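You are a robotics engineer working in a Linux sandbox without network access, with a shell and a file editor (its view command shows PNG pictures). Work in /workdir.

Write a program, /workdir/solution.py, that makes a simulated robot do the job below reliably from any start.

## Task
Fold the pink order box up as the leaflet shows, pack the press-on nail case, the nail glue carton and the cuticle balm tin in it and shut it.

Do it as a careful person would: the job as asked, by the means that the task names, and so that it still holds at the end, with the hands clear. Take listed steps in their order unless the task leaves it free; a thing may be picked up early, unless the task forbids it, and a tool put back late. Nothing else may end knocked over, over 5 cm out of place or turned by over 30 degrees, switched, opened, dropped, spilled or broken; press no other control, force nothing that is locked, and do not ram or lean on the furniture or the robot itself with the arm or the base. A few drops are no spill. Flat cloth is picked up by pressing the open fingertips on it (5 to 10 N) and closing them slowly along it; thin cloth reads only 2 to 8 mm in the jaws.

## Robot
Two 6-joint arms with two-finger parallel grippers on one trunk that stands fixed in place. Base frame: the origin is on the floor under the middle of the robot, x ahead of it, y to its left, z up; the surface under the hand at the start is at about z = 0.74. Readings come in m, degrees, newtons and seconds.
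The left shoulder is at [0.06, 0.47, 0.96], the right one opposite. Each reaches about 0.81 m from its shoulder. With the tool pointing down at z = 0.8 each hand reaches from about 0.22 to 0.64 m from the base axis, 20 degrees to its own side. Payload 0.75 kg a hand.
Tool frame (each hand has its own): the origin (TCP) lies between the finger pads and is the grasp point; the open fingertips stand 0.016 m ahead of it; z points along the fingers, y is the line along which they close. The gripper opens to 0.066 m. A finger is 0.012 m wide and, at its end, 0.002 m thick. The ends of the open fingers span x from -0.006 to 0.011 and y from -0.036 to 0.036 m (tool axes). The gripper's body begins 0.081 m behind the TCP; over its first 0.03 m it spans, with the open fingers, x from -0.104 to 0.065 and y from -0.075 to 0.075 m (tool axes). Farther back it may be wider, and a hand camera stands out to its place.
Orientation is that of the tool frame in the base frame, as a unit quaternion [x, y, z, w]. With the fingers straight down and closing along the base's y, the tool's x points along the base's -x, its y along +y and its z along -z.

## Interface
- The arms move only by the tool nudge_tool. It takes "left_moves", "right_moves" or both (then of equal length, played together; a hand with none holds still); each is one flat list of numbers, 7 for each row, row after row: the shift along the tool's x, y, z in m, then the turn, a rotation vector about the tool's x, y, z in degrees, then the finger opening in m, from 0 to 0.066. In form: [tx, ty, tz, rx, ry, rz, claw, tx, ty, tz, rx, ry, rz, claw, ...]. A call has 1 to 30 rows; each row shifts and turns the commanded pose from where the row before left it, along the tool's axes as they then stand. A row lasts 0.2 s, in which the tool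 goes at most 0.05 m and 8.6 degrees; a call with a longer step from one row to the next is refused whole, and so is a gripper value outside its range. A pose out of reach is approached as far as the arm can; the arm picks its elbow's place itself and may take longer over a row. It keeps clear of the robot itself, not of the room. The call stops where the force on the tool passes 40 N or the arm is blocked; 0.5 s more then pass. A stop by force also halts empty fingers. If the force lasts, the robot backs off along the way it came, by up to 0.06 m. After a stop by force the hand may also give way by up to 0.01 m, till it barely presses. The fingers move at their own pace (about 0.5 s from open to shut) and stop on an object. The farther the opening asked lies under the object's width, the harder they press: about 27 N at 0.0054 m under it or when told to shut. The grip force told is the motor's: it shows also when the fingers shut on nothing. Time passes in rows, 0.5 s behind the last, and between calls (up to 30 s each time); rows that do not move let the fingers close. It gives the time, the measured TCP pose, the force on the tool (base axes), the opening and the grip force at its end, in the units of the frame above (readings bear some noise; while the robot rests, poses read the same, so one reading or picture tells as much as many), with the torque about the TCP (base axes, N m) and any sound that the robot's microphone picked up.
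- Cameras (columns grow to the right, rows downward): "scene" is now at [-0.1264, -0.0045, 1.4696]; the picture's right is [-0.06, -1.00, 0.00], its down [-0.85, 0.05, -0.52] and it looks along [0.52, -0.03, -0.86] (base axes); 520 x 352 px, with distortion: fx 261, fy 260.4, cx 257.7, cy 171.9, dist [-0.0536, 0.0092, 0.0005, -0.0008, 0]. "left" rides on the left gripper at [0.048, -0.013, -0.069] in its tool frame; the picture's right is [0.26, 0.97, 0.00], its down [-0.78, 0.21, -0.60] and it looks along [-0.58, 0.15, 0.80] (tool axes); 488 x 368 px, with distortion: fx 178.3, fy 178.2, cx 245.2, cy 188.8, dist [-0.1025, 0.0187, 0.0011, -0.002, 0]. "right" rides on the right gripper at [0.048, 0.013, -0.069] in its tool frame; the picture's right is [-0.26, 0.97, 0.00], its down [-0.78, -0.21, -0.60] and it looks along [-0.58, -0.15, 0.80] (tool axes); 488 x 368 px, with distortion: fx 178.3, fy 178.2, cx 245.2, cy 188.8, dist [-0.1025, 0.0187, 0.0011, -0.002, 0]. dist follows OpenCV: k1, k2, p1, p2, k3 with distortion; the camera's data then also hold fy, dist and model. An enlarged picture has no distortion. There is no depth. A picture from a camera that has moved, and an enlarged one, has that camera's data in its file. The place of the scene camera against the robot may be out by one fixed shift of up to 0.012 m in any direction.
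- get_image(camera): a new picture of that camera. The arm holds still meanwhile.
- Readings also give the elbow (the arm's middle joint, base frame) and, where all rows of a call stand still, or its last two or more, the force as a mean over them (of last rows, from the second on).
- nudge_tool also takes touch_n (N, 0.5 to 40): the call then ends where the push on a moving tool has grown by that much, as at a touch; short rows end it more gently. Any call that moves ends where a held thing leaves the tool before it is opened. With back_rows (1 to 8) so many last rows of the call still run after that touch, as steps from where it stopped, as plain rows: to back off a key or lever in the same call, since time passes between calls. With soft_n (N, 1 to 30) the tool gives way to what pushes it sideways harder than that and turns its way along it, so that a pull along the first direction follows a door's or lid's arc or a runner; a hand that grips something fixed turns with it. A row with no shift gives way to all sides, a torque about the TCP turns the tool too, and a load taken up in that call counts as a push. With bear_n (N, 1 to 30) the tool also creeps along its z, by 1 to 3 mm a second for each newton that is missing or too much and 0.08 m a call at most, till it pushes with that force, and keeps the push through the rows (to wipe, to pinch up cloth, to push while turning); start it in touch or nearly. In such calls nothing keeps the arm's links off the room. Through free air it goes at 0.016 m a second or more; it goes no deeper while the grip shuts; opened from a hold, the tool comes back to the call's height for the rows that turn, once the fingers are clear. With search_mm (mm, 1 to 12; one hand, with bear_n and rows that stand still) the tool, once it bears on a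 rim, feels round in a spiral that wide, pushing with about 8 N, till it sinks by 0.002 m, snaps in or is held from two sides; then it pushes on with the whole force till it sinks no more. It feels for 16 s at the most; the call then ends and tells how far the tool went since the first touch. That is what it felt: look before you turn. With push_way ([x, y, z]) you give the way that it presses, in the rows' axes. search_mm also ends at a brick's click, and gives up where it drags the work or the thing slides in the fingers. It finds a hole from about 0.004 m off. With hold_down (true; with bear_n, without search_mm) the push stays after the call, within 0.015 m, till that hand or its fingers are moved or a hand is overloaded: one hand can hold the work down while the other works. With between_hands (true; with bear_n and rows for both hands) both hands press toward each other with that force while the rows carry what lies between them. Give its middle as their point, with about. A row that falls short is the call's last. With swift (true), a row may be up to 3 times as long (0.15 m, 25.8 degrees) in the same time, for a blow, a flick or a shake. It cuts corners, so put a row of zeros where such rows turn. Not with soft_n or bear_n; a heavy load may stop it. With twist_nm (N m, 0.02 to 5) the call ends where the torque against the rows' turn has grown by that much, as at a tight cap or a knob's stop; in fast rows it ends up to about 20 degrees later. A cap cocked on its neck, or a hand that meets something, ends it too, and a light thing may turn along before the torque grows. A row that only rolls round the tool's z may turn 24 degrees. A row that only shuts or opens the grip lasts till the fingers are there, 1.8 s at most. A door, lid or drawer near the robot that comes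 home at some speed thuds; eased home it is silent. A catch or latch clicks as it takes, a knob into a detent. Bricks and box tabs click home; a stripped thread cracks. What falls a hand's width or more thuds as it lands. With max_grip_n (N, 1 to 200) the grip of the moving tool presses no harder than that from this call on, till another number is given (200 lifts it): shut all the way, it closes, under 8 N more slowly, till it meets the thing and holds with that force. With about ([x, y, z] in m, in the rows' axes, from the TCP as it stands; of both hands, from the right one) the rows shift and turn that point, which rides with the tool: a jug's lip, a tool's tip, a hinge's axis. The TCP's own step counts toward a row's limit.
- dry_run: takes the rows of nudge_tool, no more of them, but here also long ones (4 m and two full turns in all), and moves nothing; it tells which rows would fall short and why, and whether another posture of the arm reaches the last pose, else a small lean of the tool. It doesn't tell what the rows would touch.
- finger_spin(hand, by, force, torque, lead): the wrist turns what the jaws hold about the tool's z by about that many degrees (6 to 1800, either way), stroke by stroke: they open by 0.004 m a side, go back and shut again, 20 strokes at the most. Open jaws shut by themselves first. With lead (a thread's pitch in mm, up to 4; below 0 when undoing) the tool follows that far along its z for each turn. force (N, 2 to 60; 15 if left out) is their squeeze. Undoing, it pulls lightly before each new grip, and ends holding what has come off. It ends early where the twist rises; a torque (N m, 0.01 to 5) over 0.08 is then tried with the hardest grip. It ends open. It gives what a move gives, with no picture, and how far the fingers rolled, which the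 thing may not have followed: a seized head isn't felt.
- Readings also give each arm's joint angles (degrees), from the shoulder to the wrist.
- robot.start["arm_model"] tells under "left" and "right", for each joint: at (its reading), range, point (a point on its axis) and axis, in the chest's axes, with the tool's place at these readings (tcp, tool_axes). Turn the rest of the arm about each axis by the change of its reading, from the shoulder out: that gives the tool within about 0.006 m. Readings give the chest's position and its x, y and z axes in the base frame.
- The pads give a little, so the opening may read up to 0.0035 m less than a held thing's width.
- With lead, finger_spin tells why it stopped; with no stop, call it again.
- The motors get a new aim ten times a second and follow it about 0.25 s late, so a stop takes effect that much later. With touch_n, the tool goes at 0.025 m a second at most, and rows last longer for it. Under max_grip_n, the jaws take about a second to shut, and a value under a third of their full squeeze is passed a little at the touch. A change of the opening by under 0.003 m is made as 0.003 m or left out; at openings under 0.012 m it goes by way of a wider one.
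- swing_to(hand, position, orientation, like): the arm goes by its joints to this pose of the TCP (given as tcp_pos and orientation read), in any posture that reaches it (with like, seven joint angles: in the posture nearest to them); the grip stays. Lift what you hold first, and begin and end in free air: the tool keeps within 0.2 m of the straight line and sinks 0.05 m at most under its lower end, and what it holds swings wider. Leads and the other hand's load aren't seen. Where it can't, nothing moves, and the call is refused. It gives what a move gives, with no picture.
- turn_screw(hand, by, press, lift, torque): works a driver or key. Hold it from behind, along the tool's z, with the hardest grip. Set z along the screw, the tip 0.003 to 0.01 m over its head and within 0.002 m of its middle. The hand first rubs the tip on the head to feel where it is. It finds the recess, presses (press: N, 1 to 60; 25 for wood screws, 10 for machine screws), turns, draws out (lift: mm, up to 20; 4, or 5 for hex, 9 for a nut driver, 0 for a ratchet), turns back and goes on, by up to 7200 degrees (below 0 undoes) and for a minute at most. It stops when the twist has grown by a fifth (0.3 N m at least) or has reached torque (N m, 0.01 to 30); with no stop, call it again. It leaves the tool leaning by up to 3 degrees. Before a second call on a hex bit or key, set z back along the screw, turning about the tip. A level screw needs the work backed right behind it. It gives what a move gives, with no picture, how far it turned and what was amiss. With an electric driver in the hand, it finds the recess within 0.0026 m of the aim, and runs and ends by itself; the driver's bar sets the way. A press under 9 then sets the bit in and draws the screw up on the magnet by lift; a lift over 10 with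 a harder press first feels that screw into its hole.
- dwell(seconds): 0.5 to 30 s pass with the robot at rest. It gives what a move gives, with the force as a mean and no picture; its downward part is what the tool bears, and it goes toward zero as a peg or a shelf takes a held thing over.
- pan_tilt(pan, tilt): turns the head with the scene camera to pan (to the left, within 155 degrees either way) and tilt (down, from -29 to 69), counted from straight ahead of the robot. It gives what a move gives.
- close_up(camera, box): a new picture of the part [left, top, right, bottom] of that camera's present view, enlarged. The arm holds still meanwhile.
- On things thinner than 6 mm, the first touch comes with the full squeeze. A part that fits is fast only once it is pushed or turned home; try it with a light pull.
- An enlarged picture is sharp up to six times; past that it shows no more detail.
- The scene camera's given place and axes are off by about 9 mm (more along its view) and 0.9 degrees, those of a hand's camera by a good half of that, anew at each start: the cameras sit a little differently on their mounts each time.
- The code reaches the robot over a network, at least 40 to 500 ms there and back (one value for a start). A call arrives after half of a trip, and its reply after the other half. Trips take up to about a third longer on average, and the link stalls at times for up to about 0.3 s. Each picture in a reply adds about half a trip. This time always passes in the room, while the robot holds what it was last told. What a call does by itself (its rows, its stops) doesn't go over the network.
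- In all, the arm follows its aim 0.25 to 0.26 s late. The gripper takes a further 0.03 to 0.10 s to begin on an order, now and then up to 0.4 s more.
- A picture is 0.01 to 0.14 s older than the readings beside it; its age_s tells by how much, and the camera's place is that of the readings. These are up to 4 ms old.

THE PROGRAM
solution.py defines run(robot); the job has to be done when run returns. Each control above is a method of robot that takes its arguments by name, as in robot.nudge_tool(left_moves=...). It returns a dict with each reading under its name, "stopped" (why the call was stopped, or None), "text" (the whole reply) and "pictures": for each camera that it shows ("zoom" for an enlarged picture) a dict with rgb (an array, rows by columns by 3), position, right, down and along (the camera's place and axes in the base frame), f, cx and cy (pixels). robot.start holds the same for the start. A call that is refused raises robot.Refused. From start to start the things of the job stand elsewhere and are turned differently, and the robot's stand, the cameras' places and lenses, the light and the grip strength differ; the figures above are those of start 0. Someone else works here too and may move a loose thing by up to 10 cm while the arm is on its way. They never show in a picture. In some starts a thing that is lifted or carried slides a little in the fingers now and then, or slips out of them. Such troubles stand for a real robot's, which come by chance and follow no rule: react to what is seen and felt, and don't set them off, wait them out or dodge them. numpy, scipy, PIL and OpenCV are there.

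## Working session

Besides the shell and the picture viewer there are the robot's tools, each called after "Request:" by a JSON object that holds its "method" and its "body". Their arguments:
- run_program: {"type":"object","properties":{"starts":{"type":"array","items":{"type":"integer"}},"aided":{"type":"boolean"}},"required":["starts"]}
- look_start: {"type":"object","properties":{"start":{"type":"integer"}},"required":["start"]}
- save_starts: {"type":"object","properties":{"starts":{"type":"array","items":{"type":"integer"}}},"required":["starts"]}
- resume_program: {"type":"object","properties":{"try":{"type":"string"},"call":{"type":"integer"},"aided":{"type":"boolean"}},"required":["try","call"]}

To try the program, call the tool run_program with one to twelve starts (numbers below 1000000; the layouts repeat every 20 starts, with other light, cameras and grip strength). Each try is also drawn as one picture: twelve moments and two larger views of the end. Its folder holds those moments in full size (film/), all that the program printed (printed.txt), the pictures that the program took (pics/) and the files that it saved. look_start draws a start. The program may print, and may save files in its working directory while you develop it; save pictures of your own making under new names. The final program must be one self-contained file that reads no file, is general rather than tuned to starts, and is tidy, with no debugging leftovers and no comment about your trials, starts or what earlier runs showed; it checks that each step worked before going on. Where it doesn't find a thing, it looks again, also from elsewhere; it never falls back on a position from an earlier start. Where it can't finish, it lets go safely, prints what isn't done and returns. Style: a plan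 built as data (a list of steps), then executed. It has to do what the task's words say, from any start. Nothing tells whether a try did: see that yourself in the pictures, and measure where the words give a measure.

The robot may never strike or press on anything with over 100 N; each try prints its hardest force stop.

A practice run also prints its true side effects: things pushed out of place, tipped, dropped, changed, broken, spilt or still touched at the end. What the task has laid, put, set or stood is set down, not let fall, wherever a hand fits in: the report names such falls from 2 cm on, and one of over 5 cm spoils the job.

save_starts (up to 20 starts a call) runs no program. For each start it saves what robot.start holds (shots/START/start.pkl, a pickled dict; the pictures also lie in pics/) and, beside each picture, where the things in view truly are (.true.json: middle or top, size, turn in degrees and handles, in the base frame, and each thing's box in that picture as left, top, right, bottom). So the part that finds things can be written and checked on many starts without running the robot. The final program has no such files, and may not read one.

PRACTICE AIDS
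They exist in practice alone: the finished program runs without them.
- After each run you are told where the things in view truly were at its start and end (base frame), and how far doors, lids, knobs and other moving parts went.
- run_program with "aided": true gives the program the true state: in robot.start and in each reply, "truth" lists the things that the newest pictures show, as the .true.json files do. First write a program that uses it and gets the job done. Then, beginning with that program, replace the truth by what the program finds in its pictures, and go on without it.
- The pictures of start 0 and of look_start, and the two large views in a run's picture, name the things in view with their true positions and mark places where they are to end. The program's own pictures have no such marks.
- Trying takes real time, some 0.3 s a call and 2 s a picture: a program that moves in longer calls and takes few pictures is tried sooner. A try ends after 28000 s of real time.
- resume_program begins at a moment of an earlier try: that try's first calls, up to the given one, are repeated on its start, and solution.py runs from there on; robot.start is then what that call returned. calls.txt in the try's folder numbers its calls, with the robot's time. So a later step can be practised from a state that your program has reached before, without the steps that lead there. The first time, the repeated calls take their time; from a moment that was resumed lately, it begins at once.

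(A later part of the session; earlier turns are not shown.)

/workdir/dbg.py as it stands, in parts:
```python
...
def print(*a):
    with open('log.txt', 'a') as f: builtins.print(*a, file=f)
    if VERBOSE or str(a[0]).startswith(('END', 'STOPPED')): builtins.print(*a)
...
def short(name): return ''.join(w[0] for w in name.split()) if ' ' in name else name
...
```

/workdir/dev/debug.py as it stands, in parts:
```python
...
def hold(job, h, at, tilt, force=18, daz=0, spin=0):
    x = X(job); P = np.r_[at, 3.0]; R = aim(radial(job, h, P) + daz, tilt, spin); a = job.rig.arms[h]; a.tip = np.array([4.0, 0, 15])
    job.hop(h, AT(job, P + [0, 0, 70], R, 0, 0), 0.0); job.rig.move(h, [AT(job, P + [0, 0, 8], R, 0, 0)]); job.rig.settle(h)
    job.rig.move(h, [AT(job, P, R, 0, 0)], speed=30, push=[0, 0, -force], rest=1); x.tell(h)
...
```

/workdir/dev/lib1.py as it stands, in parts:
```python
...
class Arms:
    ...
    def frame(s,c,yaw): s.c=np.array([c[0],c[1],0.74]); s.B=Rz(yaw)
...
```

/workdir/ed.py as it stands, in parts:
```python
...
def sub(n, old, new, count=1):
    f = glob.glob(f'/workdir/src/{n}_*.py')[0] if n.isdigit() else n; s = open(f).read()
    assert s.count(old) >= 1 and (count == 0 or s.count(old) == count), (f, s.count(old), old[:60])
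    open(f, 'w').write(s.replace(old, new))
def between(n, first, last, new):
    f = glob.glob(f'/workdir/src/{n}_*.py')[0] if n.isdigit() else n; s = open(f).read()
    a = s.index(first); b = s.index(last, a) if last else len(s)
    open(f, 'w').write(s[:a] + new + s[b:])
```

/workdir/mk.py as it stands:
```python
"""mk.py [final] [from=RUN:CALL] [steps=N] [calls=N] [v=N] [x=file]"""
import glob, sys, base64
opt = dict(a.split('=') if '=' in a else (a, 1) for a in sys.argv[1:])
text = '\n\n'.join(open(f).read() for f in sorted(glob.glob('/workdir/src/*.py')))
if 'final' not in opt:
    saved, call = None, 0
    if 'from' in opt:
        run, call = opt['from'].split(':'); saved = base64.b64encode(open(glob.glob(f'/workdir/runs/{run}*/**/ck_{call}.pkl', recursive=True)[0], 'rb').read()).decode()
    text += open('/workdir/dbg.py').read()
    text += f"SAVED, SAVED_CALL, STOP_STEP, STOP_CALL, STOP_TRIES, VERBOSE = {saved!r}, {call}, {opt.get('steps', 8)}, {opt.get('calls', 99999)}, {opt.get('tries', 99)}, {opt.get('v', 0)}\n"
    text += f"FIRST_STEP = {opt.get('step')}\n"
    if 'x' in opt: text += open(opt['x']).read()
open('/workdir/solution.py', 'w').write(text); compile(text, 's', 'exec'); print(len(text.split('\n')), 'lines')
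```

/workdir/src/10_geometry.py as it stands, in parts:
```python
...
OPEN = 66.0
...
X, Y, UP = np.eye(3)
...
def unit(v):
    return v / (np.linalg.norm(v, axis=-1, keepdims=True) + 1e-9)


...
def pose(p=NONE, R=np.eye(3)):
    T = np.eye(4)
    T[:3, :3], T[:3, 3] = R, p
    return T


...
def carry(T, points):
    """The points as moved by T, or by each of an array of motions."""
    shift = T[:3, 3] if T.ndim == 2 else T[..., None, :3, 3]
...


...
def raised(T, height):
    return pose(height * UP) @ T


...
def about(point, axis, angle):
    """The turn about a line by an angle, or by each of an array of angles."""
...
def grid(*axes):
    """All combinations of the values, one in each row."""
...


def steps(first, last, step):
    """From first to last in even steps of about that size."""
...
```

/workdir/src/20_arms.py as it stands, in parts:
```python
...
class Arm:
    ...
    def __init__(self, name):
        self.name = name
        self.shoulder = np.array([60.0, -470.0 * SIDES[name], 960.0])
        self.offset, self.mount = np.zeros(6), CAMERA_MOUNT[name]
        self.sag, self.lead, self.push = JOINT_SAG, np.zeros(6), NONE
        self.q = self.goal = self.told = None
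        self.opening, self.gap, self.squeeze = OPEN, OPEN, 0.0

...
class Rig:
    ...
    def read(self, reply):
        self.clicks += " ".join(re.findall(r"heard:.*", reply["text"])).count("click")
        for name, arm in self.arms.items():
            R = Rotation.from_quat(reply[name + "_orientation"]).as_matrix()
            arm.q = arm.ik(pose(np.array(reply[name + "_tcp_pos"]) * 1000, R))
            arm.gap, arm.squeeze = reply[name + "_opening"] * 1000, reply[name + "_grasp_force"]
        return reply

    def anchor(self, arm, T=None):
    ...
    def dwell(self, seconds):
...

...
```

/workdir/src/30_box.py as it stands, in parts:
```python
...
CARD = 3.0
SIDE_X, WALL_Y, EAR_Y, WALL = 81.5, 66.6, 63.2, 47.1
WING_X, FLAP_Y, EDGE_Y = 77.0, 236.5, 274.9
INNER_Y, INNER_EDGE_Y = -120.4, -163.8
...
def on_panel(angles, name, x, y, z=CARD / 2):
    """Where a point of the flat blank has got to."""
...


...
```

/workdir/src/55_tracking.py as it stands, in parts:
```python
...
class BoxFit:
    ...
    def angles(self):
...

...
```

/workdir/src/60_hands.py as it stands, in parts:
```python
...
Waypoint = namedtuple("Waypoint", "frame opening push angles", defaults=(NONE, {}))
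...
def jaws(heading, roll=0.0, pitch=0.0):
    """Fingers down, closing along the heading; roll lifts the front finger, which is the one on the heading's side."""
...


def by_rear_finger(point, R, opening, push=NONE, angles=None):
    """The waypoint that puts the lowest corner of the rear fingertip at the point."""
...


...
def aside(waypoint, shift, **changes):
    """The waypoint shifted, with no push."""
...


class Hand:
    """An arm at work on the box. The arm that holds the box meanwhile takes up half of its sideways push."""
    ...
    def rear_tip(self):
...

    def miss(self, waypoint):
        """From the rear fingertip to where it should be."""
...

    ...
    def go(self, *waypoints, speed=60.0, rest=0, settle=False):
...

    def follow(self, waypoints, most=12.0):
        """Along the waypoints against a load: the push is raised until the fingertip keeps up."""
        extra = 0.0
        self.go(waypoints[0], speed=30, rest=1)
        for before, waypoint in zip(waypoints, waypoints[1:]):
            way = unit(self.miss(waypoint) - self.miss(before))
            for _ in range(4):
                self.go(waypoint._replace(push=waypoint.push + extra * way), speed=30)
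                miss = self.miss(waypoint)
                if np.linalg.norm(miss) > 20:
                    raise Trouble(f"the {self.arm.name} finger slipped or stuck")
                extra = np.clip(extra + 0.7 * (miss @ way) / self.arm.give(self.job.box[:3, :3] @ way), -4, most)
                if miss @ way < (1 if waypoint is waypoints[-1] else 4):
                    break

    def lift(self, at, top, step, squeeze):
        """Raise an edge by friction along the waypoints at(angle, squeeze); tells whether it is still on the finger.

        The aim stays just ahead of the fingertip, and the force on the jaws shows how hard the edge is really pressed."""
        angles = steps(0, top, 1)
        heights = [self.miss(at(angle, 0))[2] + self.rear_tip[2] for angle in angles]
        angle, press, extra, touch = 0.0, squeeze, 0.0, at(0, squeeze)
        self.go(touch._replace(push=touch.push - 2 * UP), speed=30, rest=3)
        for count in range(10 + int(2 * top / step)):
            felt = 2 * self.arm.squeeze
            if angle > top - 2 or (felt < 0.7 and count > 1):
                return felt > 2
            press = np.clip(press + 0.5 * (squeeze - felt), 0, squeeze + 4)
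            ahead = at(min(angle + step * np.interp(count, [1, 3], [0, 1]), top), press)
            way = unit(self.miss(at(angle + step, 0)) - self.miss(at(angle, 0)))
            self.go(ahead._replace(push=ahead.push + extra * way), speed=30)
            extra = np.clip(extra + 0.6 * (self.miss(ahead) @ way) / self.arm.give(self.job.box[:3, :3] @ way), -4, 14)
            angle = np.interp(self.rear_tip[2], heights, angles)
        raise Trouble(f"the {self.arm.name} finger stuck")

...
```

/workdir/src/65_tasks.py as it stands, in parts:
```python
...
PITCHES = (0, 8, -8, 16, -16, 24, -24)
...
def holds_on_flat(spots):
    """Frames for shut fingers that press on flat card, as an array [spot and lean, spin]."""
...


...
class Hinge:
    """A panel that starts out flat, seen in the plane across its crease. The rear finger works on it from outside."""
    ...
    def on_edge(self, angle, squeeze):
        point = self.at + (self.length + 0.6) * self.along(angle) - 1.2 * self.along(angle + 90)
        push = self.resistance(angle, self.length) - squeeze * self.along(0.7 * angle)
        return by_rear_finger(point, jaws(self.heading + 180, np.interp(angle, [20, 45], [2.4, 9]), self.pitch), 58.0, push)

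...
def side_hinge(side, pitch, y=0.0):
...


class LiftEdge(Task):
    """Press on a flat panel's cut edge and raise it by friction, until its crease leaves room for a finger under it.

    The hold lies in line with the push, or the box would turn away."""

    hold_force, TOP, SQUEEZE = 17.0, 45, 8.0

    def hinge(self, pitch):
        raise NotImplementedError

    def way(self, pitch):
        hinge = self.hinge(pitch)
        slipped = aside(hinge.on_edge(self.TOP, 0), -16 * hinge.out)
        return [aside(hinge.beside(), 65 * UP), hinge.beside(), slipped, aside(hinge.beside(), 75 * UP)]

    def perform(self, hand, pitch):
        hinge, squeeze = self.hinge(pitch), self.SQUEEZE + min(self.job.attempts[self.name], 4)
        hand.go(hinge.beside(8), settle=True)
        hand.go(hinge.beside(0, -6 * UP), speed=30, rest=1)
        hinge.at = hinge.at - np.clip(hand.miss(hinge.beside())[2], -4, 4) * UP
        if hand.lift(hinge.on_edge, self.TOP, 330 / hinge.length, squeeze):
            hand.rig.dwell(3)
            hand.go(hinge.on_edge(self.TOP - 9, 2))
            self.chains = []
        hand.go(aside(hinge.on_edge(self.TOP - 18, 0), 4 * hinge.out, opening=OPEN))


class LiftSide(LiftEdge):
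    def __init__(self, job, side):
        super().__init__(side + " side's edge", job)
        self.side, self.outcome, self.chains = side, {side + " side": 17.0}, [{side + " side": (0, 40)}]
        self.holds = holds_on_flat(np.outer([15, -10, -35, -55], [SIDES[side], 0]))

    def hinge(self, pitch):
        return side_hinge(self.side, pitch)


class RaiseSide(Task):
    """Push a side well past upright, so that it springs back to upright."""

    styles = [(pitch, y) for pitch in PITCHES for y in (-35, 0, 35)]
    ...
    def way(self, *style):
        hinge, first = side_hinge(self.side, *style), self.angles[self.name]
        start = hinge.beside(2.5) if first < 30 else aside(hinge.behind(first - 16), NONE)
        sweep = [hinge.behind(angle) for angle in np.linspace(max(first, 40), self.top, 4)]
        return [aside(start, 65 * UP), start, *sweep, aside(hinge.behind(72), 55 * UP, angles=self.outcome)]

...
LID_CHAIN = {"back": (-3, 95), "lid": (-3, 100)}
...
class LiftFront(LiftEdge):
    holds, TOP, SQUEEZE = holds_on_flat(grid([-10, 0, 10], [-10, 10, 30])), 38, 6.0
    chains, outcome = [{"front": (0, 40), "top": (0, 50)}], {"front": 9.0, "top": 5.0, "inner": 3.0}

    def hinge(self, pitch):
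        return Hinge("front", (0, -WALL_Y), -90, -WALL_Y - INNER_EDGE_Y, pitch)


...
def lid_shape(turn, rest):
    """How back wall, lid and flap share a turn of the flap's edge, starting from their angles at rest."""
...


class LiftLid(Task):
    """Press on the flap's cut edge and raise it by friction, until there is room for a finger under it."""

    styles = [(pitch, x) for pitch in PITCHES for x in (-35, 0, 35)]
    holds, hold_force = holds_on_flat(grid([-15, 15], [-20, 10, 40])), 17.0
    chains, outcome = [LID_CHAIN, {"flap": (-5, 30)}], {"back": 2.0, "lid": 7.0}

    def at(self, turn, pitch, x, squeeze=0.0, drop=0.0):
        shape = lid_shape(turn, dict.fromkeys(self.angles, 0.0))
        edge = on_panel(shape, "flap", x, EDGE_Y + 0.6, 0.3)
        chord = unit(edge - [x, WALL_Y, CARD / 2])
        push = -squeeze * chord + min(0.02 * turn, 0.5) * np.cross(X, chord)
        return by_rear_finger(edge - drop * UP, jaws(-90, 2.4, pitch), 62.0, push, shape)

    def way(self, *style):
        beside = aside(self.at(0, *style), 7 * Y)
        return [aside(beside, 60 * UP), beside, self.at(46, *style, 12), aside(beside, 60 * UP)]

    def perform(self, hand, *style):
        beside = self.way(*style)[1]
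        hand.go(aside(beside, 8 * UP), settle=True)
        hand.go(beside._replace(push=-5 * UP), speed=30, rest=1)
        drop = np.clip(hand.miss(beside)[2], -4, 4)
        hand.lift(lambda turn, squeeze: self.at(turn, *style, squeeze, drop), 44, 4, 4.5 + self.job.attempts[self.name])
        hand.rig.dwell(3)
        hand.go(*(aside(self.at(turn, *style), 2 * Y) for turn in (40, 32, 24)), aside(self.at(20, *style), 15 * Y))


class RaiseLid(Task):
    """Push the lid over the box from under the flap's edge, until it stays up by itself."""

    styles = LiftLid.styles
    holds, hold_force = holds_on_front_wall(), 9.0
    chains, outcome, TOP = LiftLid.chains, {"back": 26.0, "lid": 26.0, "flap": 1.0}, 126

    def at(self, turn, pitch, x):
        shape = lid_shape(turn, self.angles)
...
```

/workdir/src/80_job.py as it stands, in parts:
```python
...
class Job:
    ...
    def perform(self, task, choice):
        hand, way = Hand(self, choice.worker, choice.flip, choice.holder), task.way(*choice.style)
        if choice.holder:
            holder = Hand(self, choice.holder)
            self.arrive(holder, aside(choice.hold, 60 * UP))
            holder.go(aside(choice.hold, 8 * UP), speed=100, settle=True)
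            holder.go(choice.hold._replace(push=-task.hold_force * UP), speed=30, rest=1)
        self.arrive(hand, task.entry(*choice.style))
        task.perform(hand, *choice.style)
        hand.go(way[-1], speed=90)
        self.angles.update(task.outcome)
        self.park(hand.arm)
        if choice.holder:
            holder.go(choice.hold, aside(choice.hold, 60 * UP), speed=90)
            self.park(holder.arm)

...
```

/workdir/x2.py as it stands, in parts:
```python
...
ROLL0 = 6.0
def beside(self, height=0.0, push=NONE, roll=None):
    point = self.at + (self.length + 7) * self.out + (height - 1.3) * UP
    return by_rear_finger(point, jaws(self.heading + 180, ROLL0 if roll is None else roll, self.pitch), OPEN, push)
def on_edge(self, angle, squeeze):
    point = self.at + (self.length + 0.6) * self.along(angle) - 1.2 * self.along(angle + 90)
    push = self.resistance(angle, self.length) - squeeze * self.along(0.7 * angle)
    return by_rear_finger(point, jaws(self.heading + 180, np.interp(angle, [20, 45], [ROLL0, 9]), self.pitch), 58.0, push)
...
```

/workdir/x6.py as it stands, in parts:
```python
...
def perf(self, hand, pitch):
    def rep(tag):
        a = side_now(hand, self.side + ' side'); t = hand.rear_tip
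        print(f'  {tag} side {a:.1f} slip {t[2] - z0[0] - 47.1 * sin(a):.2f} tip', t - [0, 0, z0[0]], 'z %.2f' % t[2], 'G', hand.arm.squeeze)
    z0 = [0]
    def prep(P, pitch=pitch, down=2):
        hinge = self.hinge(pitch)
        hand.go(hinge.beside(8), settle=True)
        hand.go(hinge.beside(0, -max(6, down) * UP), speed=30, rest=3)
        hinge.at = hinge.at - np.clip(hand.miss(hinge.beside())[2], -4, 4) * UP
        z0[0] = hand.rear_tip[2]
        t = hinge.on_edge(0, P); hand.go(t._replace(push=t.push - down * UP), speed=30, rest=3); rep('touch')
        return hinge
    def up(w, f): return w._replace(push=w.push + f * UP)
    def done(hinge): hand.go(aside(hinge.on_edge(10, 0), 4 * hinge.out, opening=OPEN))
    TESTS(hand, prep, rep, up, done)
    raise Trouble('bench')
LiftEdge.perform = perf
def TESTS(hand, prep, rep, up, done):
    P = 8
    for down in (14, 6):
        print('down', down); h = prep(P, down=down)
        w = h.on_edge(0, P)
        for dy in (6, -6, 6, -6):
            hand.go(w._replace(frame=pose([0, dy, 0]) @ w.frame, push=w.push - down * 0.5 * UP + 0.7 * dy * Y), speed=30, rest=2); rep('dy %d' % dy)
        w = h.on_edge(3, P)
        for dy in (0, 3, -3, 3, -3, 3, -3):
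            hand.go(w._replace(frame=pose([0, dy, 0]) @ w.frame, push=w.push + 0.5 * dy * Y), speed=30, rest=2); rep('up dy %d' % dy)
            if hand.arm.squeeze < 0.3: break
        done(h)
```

Request:
{"method": "resume_program", "body": {"try": "095_start26", "call": 57, "aided": true}}

```text
start 26: the program ran to its end; ended at 258 s after 83 calls; force stops 0; side effects: none; picture: runs/102_start26/film.png
truly, at the start (base frame, m): pink order box middle [0.316, -0.151, 0.741], turned -138.0 degrees; press-on nail case middle [0.505, 0.005, 0.756], turned -137.0 degrees; pink order box inside top [0.318, -0.152, 0.743], turned -138.0 degrees; nail glue carton middle [0.451, 0.064, 0.756], turned -137.0 degrees; cuticle balm tin middle [0.4, 0.119, 0.756], turned -137.0 degrees; order board middle [0.451, 0.064, 0.744], turned -137.0 degrees; pink order box left front ear middle [0.333, -0.012, 0.741], turned to -0.0 degrees (shut 90.0, open 0.0); pink order box back wall middle [0.377, -0.218, 0.741], turned to -0.0 degrees (shut 90.0, open 0.0); pink order box lid middle [0.433, -0.282, 0.741], turned to -0.0 degrees (shut 90.0, open 0.0); pink order box right back ear middle [0.298, -0.288, 0.741], turned to 0.0 degrees (shut 90.0, open 0.0); pink order box left back ear middle [0.454, -0.148, 0.741], turned to 0.0 degrees (shut 90.0, open 0.0); pink order box right lid wing middle [0.365, -0.347, 0.741], turned to 0.0 degrees (shut 90.0, open 0.0); pink order box left lid wing middle [0.506, -0.221, 0.741], turned to 0.0 degrees (shut 90.0, open 0.0); pink order box lid flap middle [0.487, -0.342, 0.741], turned to 0.0 degrees (shut 90.0, open 0.0); pink order box inner wall middle [0.221, -0.044, 0.741], turned to 0.0 degrees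 (shut 90.0, open 0.0); pink order box right side middle [0.238, -0.221, 0.741], turned to -0.0 degrees (shut 90.0, open 0.0)
truly, at the end (base frame, m): pink order box middle [0.316, -0.148, 0.742], turned -138.0 degrees; press-on nail case middle [0.505, 0.005, 0.756], turned -137.0 degrees; pink order box inside top [0.317, -0.149, 0.743], turned -138.0 degrees; nail glue carton middle [0.451, 0.064, 0.756], turned -137.0 degrees; cuticle balm tin middle [0.4, 0.119, 0.756], turned -137.0 degrees; pink order box right lid wing middle [0.366, -0.343, 0.742], turned to 0.0 degrees (shut 90.0, open 0.0); pink order box right back ear middle [0.299, -0.285, 0.742], turned to 0.0 degrees (shut 90.0, open 0.0); pink order box right side middle [0.238, -0.219, 0.742], turned to 0.0 degrees (shut 90.0, open 0.0); pink order box lid middle [0.434, -0.277, 0.742], turned to -0.0 degrees (shut 90.0, open 0.0); pink order box back wall middle [0.377, -0.214, 0.742], turned to -0.0 degrees (shut 90.0, open 0.0); pink order box lid flap middle [0.488, -0.337, 0.741], turned to 0.0 degrees (shut 90.0, open 0.0); order box leaflet middle [0.636, -0.415, 0.873], turned -133.0 degrees; pink order box left lid wing middle [0.506, -0.216, 0.742], turned to -0.0 degrees (shut 90.0, open 0.0); pink order box left back ear middle [0.454, -0.143, 0.742], turned to 0.0 degrees (shut 90.0, open 0.0); pink order box front wall middle [0.255, -0.081, 0.742], turned to 0.0 degrees (shut 90.0, open 0.0); pink order box left side middle [0.394, -0.077, 0.742], turned to 0.8 degrees (shut 90.0, open 0.0)
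truly, parts that move: pink order box left front ear turns from 90 (shut) to 0 (open) degrees: -0 at the start, -0 to -0 on the way, 0 at the end; pink order box back wall turns from 90 (shut) to 0 (open) degrees: -0 at the start, -0 to -0 on the way, -0 at the end; pink order box lid turns from 90 (shut) to 0 (open) degrees: -0 at the start, -0 to -0 on the way, -0 at the end; pink order box right back ear turns from 90 (shut) to 0 (open) degrees: 0 at the start, 0 to 0 on the way, 0 at the end; pink order box left back ear turns from 90 (shut) to 0 (open) degrees: 0 at the start, 0 to 0 on the way, 0 at the end; pink order box right lid wing turns from 90 (shut) to 0 (open) degrees: 0 at the start, 0 to 0 on the way, 0 at the end; pink order box left lid wing turns from 90 (shut) to 0 (open) degrees: 0 at the start, 0 to 0 on the way, -0 at the end; pink order box lid flap turns from 90 (shut) to 0 (open) degrees: 0 at the start, 0 to 0 on the way, 0 at the end
@57 t0 left side's edge: L(24,)1 m18 hold [55.  0.  3.] lean 14 cpu 1
  see 59 [0.97] mv 0 err [-0.1  0.1 -0. ] 
  see 68 [0.98] mv 1 err [-0.1  0.3  0. ] 
down 14
  touch side 0.0 slip 0.02 tip [-130.2    2.3    0. ] z 2.83 G 4.1
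  dy 6 side -0.0 slip 0.48 tip [-129.1    4.6    0.5] z 3.30 G 4.9
  dy -6 side 0.1 slip 0.07 tip [-129.7   -4.     0.1] z 2.96 G 3.5
  dy 6 side -0.0 slip 0.30 tip [-129.     7.5    0.3] z 3.11 G 4.9
  dy -6 side 0.0 slip 0.30 tip [-128.7   -3.6    0.3] z 3.12 G 3.4
  up dy 0 side 2.6 slip 0.36 tip [-129.2    0.5    2.5] z 5.31 G 5.4
  up dy 3 side 3.5 slip 0.46 tip [-129.3    3.4    3.3] z 6.15 G 4.6
  up dy -3 side 1.4 slip 0.52 tip [-129.3    1.1    1.7] z 4.49 G 4.1
  up dy 3 side 3.9 slip 0.54 tip [-129.7    4.6    3.7] z 6.56 G 5.1
  up dy -3 side 2.2 slip 0.58 tip [-129.4    2.     2.4] z 5.20 G 3.9
  up dy 3 side 4.0 slip 0.48 tip [-130.     5.5    3.8] z 6.57 G 5.3
  up dy -3 side 1.4 slip 0.38 tip [-129.7    3.     1.5] z 4.35 G 3.4
down 6
  touch side 1.2 slip -1.28 tip [-130.3    5.2   -0.3] z 2.91 G 4.9
  dy 6 side 1.3 slip -0.92 tip [-129.8   10.2    0.1] z 3.35 G 5.0
  dy -6 side 1.3 slip -1.10 tip [-129.3   -0.7   -0. ] z 3.18 G 3.8
  dy 6 side 1.3 slip -0.96 tip [-128.4    9.2    0.1] z 3.31 G 4.4
  dy -6 side 1.2 slip -1.15 tip [-128.3   -0.9   -0.2] z 3.04 G 4.0
  up dy 0 side 1.2 slip -1.15 tip [-128.2    1.6   -0.2] z 3.04 G 5.6
  up dy 3 side 1.2 slip -0.81 tip [-128.5    5.     0.2] z 3.39 G 5.1
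  up dy -3 side 1.6 slip -0.95 tip [-128.5    2.5    0.4] z 3.57 G 4.1
  up dy 3 side 3.2 slip -0.90 tip [-128.6    5.     1.7] z 4.93 G 5.0
  up dy -3 side 1.4 slip -0.83 tip [-128.5    3.4    0.3] z 3.52 G 3.7
  up dy 3 side 2.1 slip -0.84 tip [-128.8    6.2    0.9] z 4.09 G 5.5
  up dy -3 side 1.4 slip -0.83 tip [-128.6    2.9    0.3] z 3.52 G 3.4
Trouble with the left side's edge: bench.
  see 140 [0.96] mv 5 err [-0.2  0.2 -0. ] ls 0/1
STOPPED debug stop step 0 call 140
```

```bash
cd /workdir && python3 - <<'E'
s=open('x6.py').read()
s=s.replace("TESTS(hand, prep, rep, up, done)\n    raise","TESTS(hand, prep, rep, up, done, self.hinge(pitch))\n    raise")
s=s[:s.index('def TESTS')]+'''def TESTS(hand, prep, rep, up, done, h0):
    P = 8
    def rolled(h, roll, opening, push):
        front = h.at + (h.length + 0.6 - 58) * h.out + 1.5 * UP
        R = jaws(h.heading + 180, roll, h.pitch)
        w = by_rear_finger(front, R, 58.0)
        return Waypoint(pose(-58 * R[:, 1]) @ w.frame, opening, push)
    def prime():
        h = prep(6, down=5); z0 = hand.rear_tip[2]
        for roll in np.arange(1, -5, -1.0):
            hand.go(rolled(h, roll, 58, -6 * h.out - 5 * UP), speed=30, rest=1); rep('roll %.0f' % roll)
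            if hand.rear_tip[2] - z0 > 1.8: break
        hand.go(rolled(h, roll, 60, -1 * h.out - 5 * UP), speed=30, rest=1); rep('ease')
        hand.go(rolled(h, roll, 66, -3 * UP), speed=30, rest=2); rep('open')
    prime()
    h = prep(P, down=5); hand.go(up(h.on_edge(10, P), 4), speed=60, rest=2); hand.rig.dwell(2); rep('up')
    for dy in (2, -3, 4, -4, 0):
        w = up(h.on_edge(10, P), 3); hand.go(w._replace(frame=pose([0, dy, 0]) @ w.frame), speed=10, rest=1); rep('dy %d' % dy)
        if hand.arm.squeeze < 0.3: break
    for p in (4, 3, 2, 1, 0.5, 0, -0.5, -1):
        hand.go(up(h.on_edge(10, p), 3), speed=10, rest=3); rep('P %.1f' % p)
        if hand.arm.squeeze < 0.3: break
    done(h)
'''
open('x6.py','w').write(s)
E
python3 mk.py from=095_start26:57 calls=58 v=1 x=x6.py
```

```text
2381 lines
```

Request:
{"method": "resume_program", "body": {"try": "095_start26", "call": 57, "aided": true}}

```text
start 26: the program ran to its end; ended at 241 s after 64 calls; force stops 0; side effects: none; picture: runs/103_start26/film.png
truly, at the start (base frame, m): pink order box middle [0.316, -0.151, 0.741], turned -138.0 degrees; press-on nail case middle [0.505, 0.005, 0.756], turned -137.0 degrees; pink order box inside top [0.318, -0.152, 0.743], turned -138.0 degrees; nail glue carton middle [0.451, 0.064, 0.756], turned -137.0 degrees; cuticle balm tin middle [0.4, 0.119, 0.756], turned -137.0 degrees; order board middle [0.451, 0.064, 0.744], turned -137.0 degrees; pink order box left front ear middle [0.333, -0.012, 0.741], turned to -0.0 degrees (shut 90.0, open 0.0); pink order box back wall middle [0.377, -0.218, 0.741], turned to -0.0 degrees (shut 90.0, open 0.0); pink order box lid middle [0.433, -0.282, 0.741], turned to -0.0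 degrees (shut 90.0, open 0.0); pink order box right back ear middle [0.298, -0.288, 0.741], turned to 0.0 degrees (shut 90.0, open 0.0); pink order box left back ear middle [0.454, -0.148, 0.741], turned to 0.0 degrees (shut 90.0, open 0.0); pink order box right lid wing middle [0.365, -0.347, 0.741], turned to 0.0 degrees (shut 90.0, open 0.0); pink order box left lid wing middle [0.506, -0.221, 0.741], turned to 0.0 degrees (shut 90.0, open 0.0); pink order box lid flap middle [0.487, -0.342, 0.741], turned to 0.0 degrees (shut 90.0, open 0.0); pink order box inner wall middle [0.221, -0.044, 0.741], turned to 0.0 degrees (shut 90.0, open 0.0); pink order box right side middle [0.238, -0.221, 0.741], turned to -0.0 degrees (shut 90.0, open 0.0)
truly, at the end (base frame, m): pink order box middle [0.32, -0.151, 0.742], turned -140.0 degrees; press-on nail case middle [0.505, 0.005, 0.756], turned -137.0 degrees; pink order box inside top [0.321, -0.152, 0.743], turned -140.0 degrees; nail glue carton middle [0.451, 0.064, 0.756], turned -137.0 degrees; cuticle balm tin middle [0.4, 0.119, 0.756], turned -137.0 degrees; pink order box right lid wing middle [0.361, -0.349, 0.742], turned to 0.0 degrees (shut 90.0, open 0.0); pink order box right back ear middle [0.297, -0.287, 0.742], turned to 0.0 degrees (shut 90.0, open 0.0); pink order box lid middle [0.432, -0.286, 0.742], turned to -0.0 degrees (shut 90.0, open 0.0); pink order box right side middle [0.239, -0.218, 0.742], turned to 0.0 degrees (shut 90.0, open 0.0); pink order box back wall middle [0.378, -0.221, 0.742], turned to 0.0 degrees (shut 90.0, open 0.0); pink order box lid flap middle [0.484, -0.348, 0.742], turned to 0.0 degrees (shut 90.0, open 0.0); pink order box left lid wing middle [0.507, -0.228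, 0.742], turned to -0.0 degrees (shut 90.0, open 0.0); order box leaflet middle [0.636, -0.415, 0.873], turned -133.0 degrees; pink order box left back ear middle [0.458, -0.153, 0.747], turned to 0.0 degrees (shut 90.0, open 0.0); pink order box front wall middle [0.263, -0.082, 0.742], turned to 0.0 degrees (shut 90.0, open 0.0); pink order box left side middle [0.401, -0.084, 0.747], turned to 13.6 degrees (shut 90.0, open 0.0)
truly, parts that move: pink order box left front ear turns from 90 (shut) to 0 (open) degrees: -0 at the start, -0 to -0 on the way, 0 at the end; pink order box back wall turns from 90 (shut) to 0 (open) degrees: -0 at the start, -0 to -0 on the way, 0 at the end; pink order box lid turns from 90 (shut) to 0 (open) degrees: -0 at the start, -0 to -0 on the way, -0 at the end; pink order box right back ear turns from 90 (shut) to 0 (open) degrees: 0 at the start, 0 to 0 on the way, 0 at the end; pink order box left back ear turns from 90 (shut) to 0 (open) degrees: 0 at the start, 0 to 0 on the way, 0 at the end; pink order box right lid wing turns from 90 (shut) to 0 (open) degrees: 0 at the start, 0 to 0 on the way, 0 at the end; pink order box left lid wing turns from 90 (shut) to 0 (open) degrees: 0 at the start, 0 to 0 on the way, -0 at the end; pink order box lid flap turns from 90 (shut) to 0 (open) degrees: 0 at the start, 0 to 0 on the way, 0 at the end
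@57 t0 left side's edge: L(24,)1 m18 hold [55.  0.  3.] lean 14 cpu 1
  see 59 [0.98] mv 0 err [-0.1  0.1 -0. ] 
  see 65 [0.97] mv 1 err [-0.2  0.2 -0. ] 
  touch side -0.0 slip 0.04 tip [-128.6    5.4    0. ] z 3.17 G 4.3
  roll 1 side 1.2 slip -0.40 tip [-128.2    5.4    0.6] z 3.72 G 4.5
  roll 0 side 2.5 slip -0.21 tip [-128.6    5.7    1.8] z 4.98 G 3.8
  ease side 2.7 slip 0.06 tip [-129.     5.2    2.3] z 5.41 G 4.3
  open side 1.1 slip 1.95 tip [-134.1    6.9    2.9] z 5.99 G 0.1
  touch side 1.0 slip -1.24 tip [-128.8    2.7   -0.4] z 2.92 G 2.6
  up side 10.9 slip -0.98 tip [-128.2    3.6    7.9] z 11.26 G 5.5
  dy 2 side 15.4 slip -1.23 tip [-127.6    5.9   11.3] z 14.62 G 5.7
  dy -3 side 19.8 slip -0.96 tip [-126.9    6.4   15. ] z 18.33 G 3.7
  dy 4 side 29.4 slip -1.02 tip [-124.5   11.7   22.1] z 25.44 G 4.9
  dy -4 side 27.7 slip -0.89 tip [-125.1    9.5   21. ] z 24.35 G 3.3
  dy 0 side 31.3 slip -0.98 tip [-123.9   10.    23.5] z 26.83 G 4.8
  P 4.0 side 31.2 slip -0.79 tip [-124.4   10.5   23.6] z 26.95 G 2.5
  P 3.0 side 31.1 slip -0.58 tip [-124.7   10.8   23.7] z 27.09 G 1.2
  P 2.0 side 30.8 slip -0.64 tip [-124.7   10.9   23.5] z 26.82 G 1.5
  P 1.0 side 13.6 slip 12.88 tip [-119.1   11.9   24. ] z 27.30 G 0.1
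Trouble with the left side's edge: bench.
  see 121 [0.96] mv 10 err [0.1 0.2 0.1] ls 13/14
STOPPED debug stop step 0 call 121
```

```bash
cd /workdir && cat ed.py && sed -n 1,135p src/10_geometry.py | grep -n -E "^def |^[A-Z_, ]+ =" 
```

```text
"""tiny edit helper: from ed import *; sub('65', old, new)"""
import glob
def sub(n, old, new, count=1):
    f = glob.glob(f'/workdir/src/{n}_*.py')[0] if n.isdigit() else n; s = open(f).read()
    assert s.count(old) >= 1 and (count == 0 or s.count(old) == count), (f, s.count(old), old[:60])
    open(f, 'w').write(s.replace(old, new))
def between(n, first, last, new):
    f = glob.glob(f'/workdir/src/{n}_*.py')[0] if n.isdigit() else n; s = open(f).read()
    a = s.index(first); b = s.index(last, a) if last else len(s)
    open(f, 'w').write(s[:a] + new + s[b:])
19:TABLE_Z = 740.0
20:PLATE_X, PLATE_TOP = 180.0, 836.0
21:OPEN = 66.0
22:SIDES = {"left": -1, "right": 1}
23:X, Y, UP = np.eye(3)
24:NONE = np.zeros(3)
33:def cos(a):
37:def sin(a):
41:def rot_x(a):
45:def rot_y(a):
49:def rot_z(a):
53:def rot_vec(v):
57:def turn_of(R):
61:def aim(heading, lean, spin=0.0):
66:def heading_of(v):
70:def wrap(a):
74:def unit(v):
78:def dot(a, b):
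82:def pose(p=NONE, R=np.eye(3)):
83:    T = np.eye(4)
88:def inverse(T):
92:def carry(T, points):
98:def nudged(T, x):
103:def raised(T, height):
107:def blend(A, B, t):
111:def about(point, axis, angle):
113:    K = np.zeros((4, 4))
120:def on_table(place):
123:    T = about(NONE, UP, place[..., 2])
128:def grid(*axes):
133:def steps(first, last, step):
```

```bash
cd /workdir && python3 - <<'E'
from ed import *
between('65','class LiftEdge(Task):','class LiftSide(','''class LiftEdge(Task):
    """Press on a flat panel's cut edge and raise it by friction, until its crease leaves room for a finger under it.

    The very end of a finger slips easily. So the edge is first taken up a little and let go: it stays a millimetre
    above the table, and then bears on the finger's pad. The hold lies in line with the push, or the box would turn."""

    hold_force, TOP, STEP, SQUEEZE, chains_if_raised = 16.0, 45, 7.0, 7.0, ()

    def at(self, angle, squeeze, *style):
        """The rear finger on the edge."""
        raise NotImplementedError

    def outward(self, *style):
        return -unit(self.at(0, 0, *style).frame[:3, 1] * [1, 1, 0])

    def way(self, *style):
        out = self.outward(*style)
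        beside = aside(self.at(0, 0, *style), 3 * out, opening=OPEN)
        return [aside(beside, 65 * UP), beside, aside(self.at(self.TOP, 0, *style), -16 * out), aside(beside, 75 * UP)]

    @staticmethod
    def touch(hand, flat, out, gap):
        """Land that far beside the edge and close in on it; tells how far from its expected place it was felt."""
        hand.go(aside(flat, gap * out, opening=OPEN, push=-11 * UP), speed=30, rest=2)
        hand.go(flat._replace(push=-3 * UP), speed=30, rest=2)
        hand.go(flat._replace(push=-3 * UP - 6 * out), speed=30, rest=3)
        return -np.clip(hand.miss(flat) @ out, -5, 5) * out - np.clip(hand.miss(flat)[2], -4, 4) * UP

    @staticmethod
    def loosen(hand, flat, out):
        """Tip the hand about its front finger until the rear one has taken the edge up, and let go gently."""
        low, pivot = hand.rear_tip[2], carry(flat.frame, flat.opening / 2 * Y)
        for roll in steps(2.5, 9, 1):
            tipped = flat._replace(frame=about(pivot - 2 * UP, np.cross(out, UP), roll) @ raised(flat.frame, -2))
            hand.go(tipped._replace(push=-5 * UP - 6 * out), speed=30, rest=1)
            if hand.rear_tip[2] > low + 1.7:
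                break
        hand.go(tipped._replace(push=-5 * UP - out), tipped._replace(opening=OPEN, push=-3 * UP), speed=30, rest=2)

    def perform(self, hand, *style):
        out, flat = self.outward(*style), self.at(0, 0, *style)
        hand.go(aside(self.way(*style)[1], 8 * UP), settle=True)
        flat = aside(flat, self.touch(hand, flat, out, 3))
        self.loosen(hand, flat, out)
        shift = flat.frame[:3, 3] + self.touch(hand, flat, out, 0) - self.at(0, 0, *style).frame[:3, 3]

        def at(angle, squeeze):
            waypoint = self.at(angle, squeeze, *style)
            return aside(waypoint, shift, push=waypoint.push)

        if hand.lift(at, self.TOP, self.STEP, self.SQUEEZE + min(self.job.attempts[self.name], 3)):
            hand.rig.dwell(3)
            hand.go(at(0.8 * self.TOP, 2))
            self.chains = self.chains_if_raised
        hand.go(aside(at(0.55 * self.TOP, 0), 4 * out, opening=OPEN))


''')
sub('65','''    def hinge(self, pitch):
        return side_hinge(self.side, pitch)
''','''    def at(self, angle, squeeze, pitch):
        return side_hinge(self.side, pitch).on_edge(angle, squeeze)
''')
sub('65','''holds, TOP, SQUEEZE = holds_on_flat(grid([-10, 0, 10], [-10, 10, 30])), 38, 6.0''','''holds, TOP, STEP, SQUEEZE = holds_on_flat(grid([-10, 0, 10], [-10, 10, 30])), 38, 3.5, 6.0''')
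sub('65','''    def hinge(self, pitch):
        return Hinge("front", (0, -WALL_Y), -90, -WALL_Y - INNER_EDGE_Y, pitch)
''','''    def at(self, angle, squeeze, pitch):
        return Hinge("front", (0, -WALL_Y), -90, -WALL_Y - INNER_EDGE_Y, pitch).on_edge(angle, squeeze)
''')
sub('65','np.interp(angle, [20, 45], [2.4, 9]), self.pitch), 58.0','np.interp(angle, [20, 45], [5, 9]), self.pitch), 58.0')
between('65','    def beside(self, height','    def on_edge','''    def beside(self):
        """The finger just above the table, outside the edge."""
        return by_rear_finger(self.at + (self.length + 7) * self.out + 1.2 * UP, jaws(self.heading + 180, 2.4, self.pitch), OPEN)

''')
sub('65','hinge.beside(2.5)','hinge.beside()')
between('65','class LiftLid(Task):','class RaiseLid','''class LiftLid(LiftEdge):
    styles, TOP, STEP, SQUEEZE = [(pitch, x) for pitch in PITCHES for x in (-35, 0, 35)], 44, 4.0, 4.5
    holds, outcome = holds_on_flat(grid([-15, 15], [-20, 10, 40])), {"back": 2.0, "lid": 7.0}
    chains = chains_if_raised = [LID_CHAIN, {"flap": (-5, 30)}]

    def at(self, turn, squeeze, pitch, x):
        shape = lid_shape(turn, dict.fromkeys(self.angles, 0.0))
        edge = on_panel(shape, "flap", x, EDGE_Y + 0.6, 0.3)
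        chord = unit(edge - [x, WALL_Y, CARD / 2])
        return by_rear_finger(edge, jaws(-90, 5, pitch), 58.0, min(0.02 * turn, 0.5) * np.cross(X, chord) - squeeze * chord, shape)


''')
sub('60','''        angle, press, extra, touch = 0.0, squeeze, 0.0, at(0, squeeze)
        self.go(touch._replace(push=touch.push - 2 * UP), speed=30, rest=3)
''','''        angle, press, extra = 0.0, squeeze, 0.0
''')
sub('60','np.interp(count, [1, 3], [0, 1])','np.interp(count, [0, 2], [0, 1])')
sub('60','''    def follow(self''','''    def hold(self, waypoint, force):
        """Press down there, but not so that the force as it is read comes near the robot's limit."""
        self.go(waypoint._replace(push=-force * UP), speed=30, rest=3)
        if self.arm.load > 26:
            self.go(waypoint._replace(push=-max(force + 26 - self.arm.load, force / 2) * UP), speed=30)

    def follow(self''')
sub('20','self.opening, self.gap, self.squeeze = OPEN, OPEN, 0.0','self.opening, self.gap, self.squeeze, self.load = OPEN, OPEN, 0.0, 0.0')
sub('20','''reply[name + "_grasp_force"]
''','''reply[name + "_grasp_force"]
            arm.load = np.linalg.norm(reply[name + "_force"])
''')
sub('80','holder.go(choice.hold._replace(push=-task.hold_force * UP), speed=30, rest=1)','holder.hold(choice.hold, task.hold_force)')
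E
cat > x7.py <<'E'
_go = Hand.go
def slow(h, *ws, **k):
    _go(h, *ws, **k)
    if h.holder:
        r = h.job.robot; r.truth = {}; r.get_image(camera=h.arm.name)
        a = ' '.join(f"{short(k[15:])} {t['now']:.1f}" for k, t in r.truth.items() if 'now' in t and abs(t['now'] - h.job.angles.get(k[15:], 0)) > 0.35 and 'ear' not in k and (abs(t['now']) < 60))
        print(r.n, 'p', ws[-1].push, 'tip', h.rear_tip, 'G %.1f H %.0f' % (h.arm.squeeze, h.holder.load), a)
Hand.go = slow
E
python3 mk.py from=095_start26:331 calls=332 v=1 x=x7.py
```

```text
2363 lines
```

Request:
{"method": "resume_program", "body": {"try": "095_start26", "call": 331, "aided": true}}

```text
start 26: the program ran to its end; ended at 777 s after 80 calls; force stops 0; side effects: none; picture: runs/104_start26/film.png
truly, at the start (base frame, m): pink order box middle [0.316, -0.151, 0.741], turned -138.0 degrees; press-on nail case middle [0.505, 0.005, 0.756], turned -137.0 degrees; pink order box inside top [0.318, -0.152, 0.743], turned -138.0 degrees; nail glue carton middle [0.451, 0.064, 0.756], turned -137.0 degrees; cuticle balm tin middle [0.4, 0.119, 0.756], turned -137.0 degrees; order board middle [0.451, 0.064, 0.744], turned -137.0 degrees; pink order box left front ear middle [0.333, -0.012, 0.741], turned to -0.0 degrees (shut 90.0, open 0.0); pink order box back wall middle [0.377, -0.218, 0.741], turned to -0.0 degrees (shut 90.0, open 0.0); pink order box lid middle [0.433, -0.282, 0.741], turned to -0.0 degrees (shut 90.0, open 0.0); pink order box right back ear middle [0.298, -0.288, 0.741], turned to 0.0 degrees (shut 90.0, open 0.0); pink order box left back ear middle [0.454, -0.148, 0.741], turned to 0.0 degrees (shut 90.0, open 0.0); pink order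 box right lid wing middle [0.365, -0.347, 0.741], turned to 0.0 degrees (shut 90.0, open 0.0); pink order box left lid wing middle [0.506, -0.221, 0.741], turned to 0.0 degrees (shut 90.0, open 0.0); pink order box lid flap middle [0.487, -0.342, 0.741], turned to 0.0 degrees (shut 90.0, open 0.0); pink order box inner wall middle [0.221, -0.044, 0.741], turned to 0.0 degrees (shut 90.0, open 0.0); pink order box right side middle [0.238, -0.221, 0.741], turned to -0.0 degrees (shut 90.0, open 0.0)
truly, at the end (base frame, m): pink order box middle [0.356, -0.136, 0.742], turned -138.0 degrees; press-on nail case middle [0.505, 0.005, 0.756], turned -137.0 degrees; pink order box inside top [0.357, -0.137, 0.743], turned -138.0 degrees; nail glue carton middle [0.451, 0.064, 0.756], turned -137.0 degrees; cuticle balm tin middle [0.4, 0.119, 0.756], turned -137.0 degrees; pink order box right back ear middle [0.339, -0.271, 0.75], turned to 0.0 degrees (shut 90.0, open 0.0); pink order box right lid wing middle [0.405, -0.332, 0.742], turned to 0.0 degrees (shut 90.0, open 0.0); pink order box right side middle [0.279, -0.205, 0.75], turned to 22.2 degrees (shut 90.0, open 0.0); pink order box lid middle [0.473, -0.266, 0.742], turned to -0.0 degrees (shut 90.0, open 0.0); pink order box back wall middle [0.416, -0.203, 0.742], turned to -0.0 degrees (shut 90.0, open 0.0); pink order box lid flap middle [0.527, -0.326, 0.741], turned to 0.0 degrees (shut 90.0, open 0.0); pink order box right front ear middle [0.217, -0.136, 0.75], turned to -1.1 degrees (shut 90.0, open 0.0); order box leaflet middle [0.636, -0.415, 0.873], turned -133.0 degrees; pink order box left lid wing middle [0.545, -0.205, 0.742], turned to 0.0 degrees (shut 90.0, open 0.0); pink order box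 left back ear middle [0.493, -0.134, 0.751], turned to 0.0 degrees (shut 90.0, open 0.0); pink order box front wall middle [0.296, -0.069, 0.742], turned to 0.1 degrees (shut 90.0, open 0.0)
truly, parts that move: pink order box left front ear turns from 90 (shut) to 0 (open) degrees: -0 at the start, -0 to -0 on the way, 0 at the end; pink order box back wall turns from 90 (shut) to 0 (open) degrees: -0 at the start, -0 to -0 on the way, -0 at the end; pink order box lid turns from 90 (shut) to 0 (open) degrees: -0 at the start, -0 to -0 on the way, -0 at the end; pink order box right back ear turns from 90 (shut) to 0 (open) degrees: 0 at the start, 0 to 0 on the way, 0 at the end; pink order box left back ear turns from 90 (shut) to 0 (open) degrees: 0 at the start, 0 to 0 on the way, 0 at the end; pink order box right lid wing turns from 90 (shut) to 0 (open) degrees: 0 at the start, 0 to 0 on the way, 0 at the end; pink order box left lid wing turns from 90 (shut) to 0 (open) degrees: 0 at the start, 0 to 0 on the way, 0 at the end; pink order box lid flap turns from 90 (shut) to 0 (open) degrees: 0 at the start, 0 to 0 on the way, 0 at the end
@331 t0 left side's edge: R(-16,)0 m11 hold [35.  0.  3.] lean 39 cpu 3
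  see 334 [0.97] mv 1 err [0.2 0.4 0. ] rs 17/22
  see 344 [0.99] mv 1 err [0.2 0.2 0.1] rs 17/22
350 p [0. 0. 0.] tip [-131.3   -4.7    3.7] G 0.0 H 20 rs 22.2
352 p [ -0.  -0. -11.] tip [-131.4   -4.8    1.3] G 0.2 H 22 rs 22.2
354 p [-0. -0. -3.] tip [-129.7   -4.5    1.3] G 1.3 H 23 rs 22.2
356 p [ 6. -0. -3.] tip [-128.2   -4.6    1.8] G 4.9 H 23 rs 22.2
358 p [ 6. -0. -5.] tip [-127.6   -4.5    1.6] G 5.1 H 22 rs 22.2
360 p [ 6. -0. -5.] tip [-127.1   -4.5    2.5] G 4.5 H 23 ls 1.2 rs 22.2
362 p [ 6. -0. -5.] tip [-126.9   -4.3    3.3] G 4.6 H 22 ls 2.2 rs 22.2
364 p [ 6. -0. -5.] tip [-126.5   -4.2    4.1] G 4.9 H 23 ls 3.3 rs 22.2
366 p [-0. -0. -3.] tip [-129.    -4.3    4.6] G 0.0 H 24 ls 0.9 rs 22.2
368 p [ -0.  -0. -11.] tip [-128.6   -3.4    1.4] G 0.0 H 21 ls 0.9 rs 22.2
370 p [-0. -0. -3.] tip [-127.7   -3.1    1.4] G 0.0 H 23 ls 0.9 rs 22.2
372 p [ 6. -0. -3.] tip [-127.    -3.4    1.3] G 3.1 H 26 ls 0.9 rs 22.2
374 p [11.9 -0.   0. ] tip [-123.7   -3.2    1.5] G 7.1 H 20 ls 0.9 rs 22.2
376 p [ 9.8 -0.  -0.3] tip [-121.7   -3.3    1.7] G 6.5 H 22 ls 1.5 rs 22.2
378 p [ 8.4 -0.   0.8] tip [-120.6   -3.3    2.5] G 5.7 H 19 ls 1.9 rs 22.2
380 p [ 7.8 -0.   2.8] tip [-120.6   -3.1    4.7] G 5.2 H 18 ls 4.6 rs 22.2
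382 p [ 8.  -0.   4.2] tip [-120.5   -3.     7.7] G 3.3 H 19 ls 8.4 rs 22.2
384 p [10.2 -0.   4.7] tip [-119.4   -3.1   12.2] G 4.1 H 21 ls 14.0 rs 22.2
386 p [11.6 -0.   4. ] tip [-118.6   -3.1   16. ] G 5.2 H 19 ls 19.0 rs 22.2
388 p [11.9 -0.   3.6] tip [-116.4   -3.    21.4] G 4.1 H 20 ls 25.9 rs 22.2
390 p [12.7 -0.   1.2] tip [-113.9   -3.    26.5] G 4.5 H 22 ls 32.9 rs 22.2
392 p [12.5 -0.  -1.5] tip [-110.5   -3.1   30.8] G 4.4 H 22 ls 40.6 rs 22.2
394 p [11.7 -0.  -4.5] tip [-107.6   -2.9   34.1] G 3.1 H 18 ls 45.8 rs 22.2
396 p [11.6 -0.  -7.2] tip [-107.2   -3.    34.6] G 3.2 H 18 ls 46.6 rs 22.2
399 p [ 2.9 -0.   0.7] tip [-114.1   -4.7   26.8] G 0.7 H 20 ls 33.6 rs 22.2
401 p [0. 0. 0.] tip [-131.7   -4.8   22.4] G 0.2 H 19 ls 23.7 rs 22.2
403 p [0. 0. 0.] tip [-136.4   -4.2   73.2] G 0.0 H 19 rs 22.2 ls 23.7
  see 411 [0.98] mv 8 err [-0.1  0.3  0. ] rs 17/22
STOPPED debug stop step 0 call 411
```

```bash
cd /workdir && python3 - <<'E'
from ed import *
sub('65','self.SQUEEZE + min(self.job.attempts[self.name], 3)','self.SQUEEZE')
E
grep "^@" runs/095_start59/log.txt | tail -3; grep "^@" runs/095_start24/log.txt | tail -2; ls runs/095_start59/ck_* | sort -t_ -k3 -n | tail -2
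```

```text
@605 t1503 left wing: R(27,)1 m16 hold [0. 0. 3.] lean 14 cpu 5
@652 t1603 flap: R(0, 35)0 m16 hold [40.  5.  3.] lean 32 cpu 3
@682 t1673 press-on nail case: L(12, 0, 180)0 m16 cpu 0
@1005 t2620 flap: R(-8, 35)0 m16 hold [0. 5. 3.] lean 24 cpu 3
@1034 t2696 press-on nail case: R(-30, 0, 180)0 m15 cpu 0
runs/095_start59/ck_652.pkl
runs/095_start59/ck_682.pkl
```

```bash
cd /workdir && python3 mk.py from=095_start59:682 tries=8
```

```text
2355 lines
```

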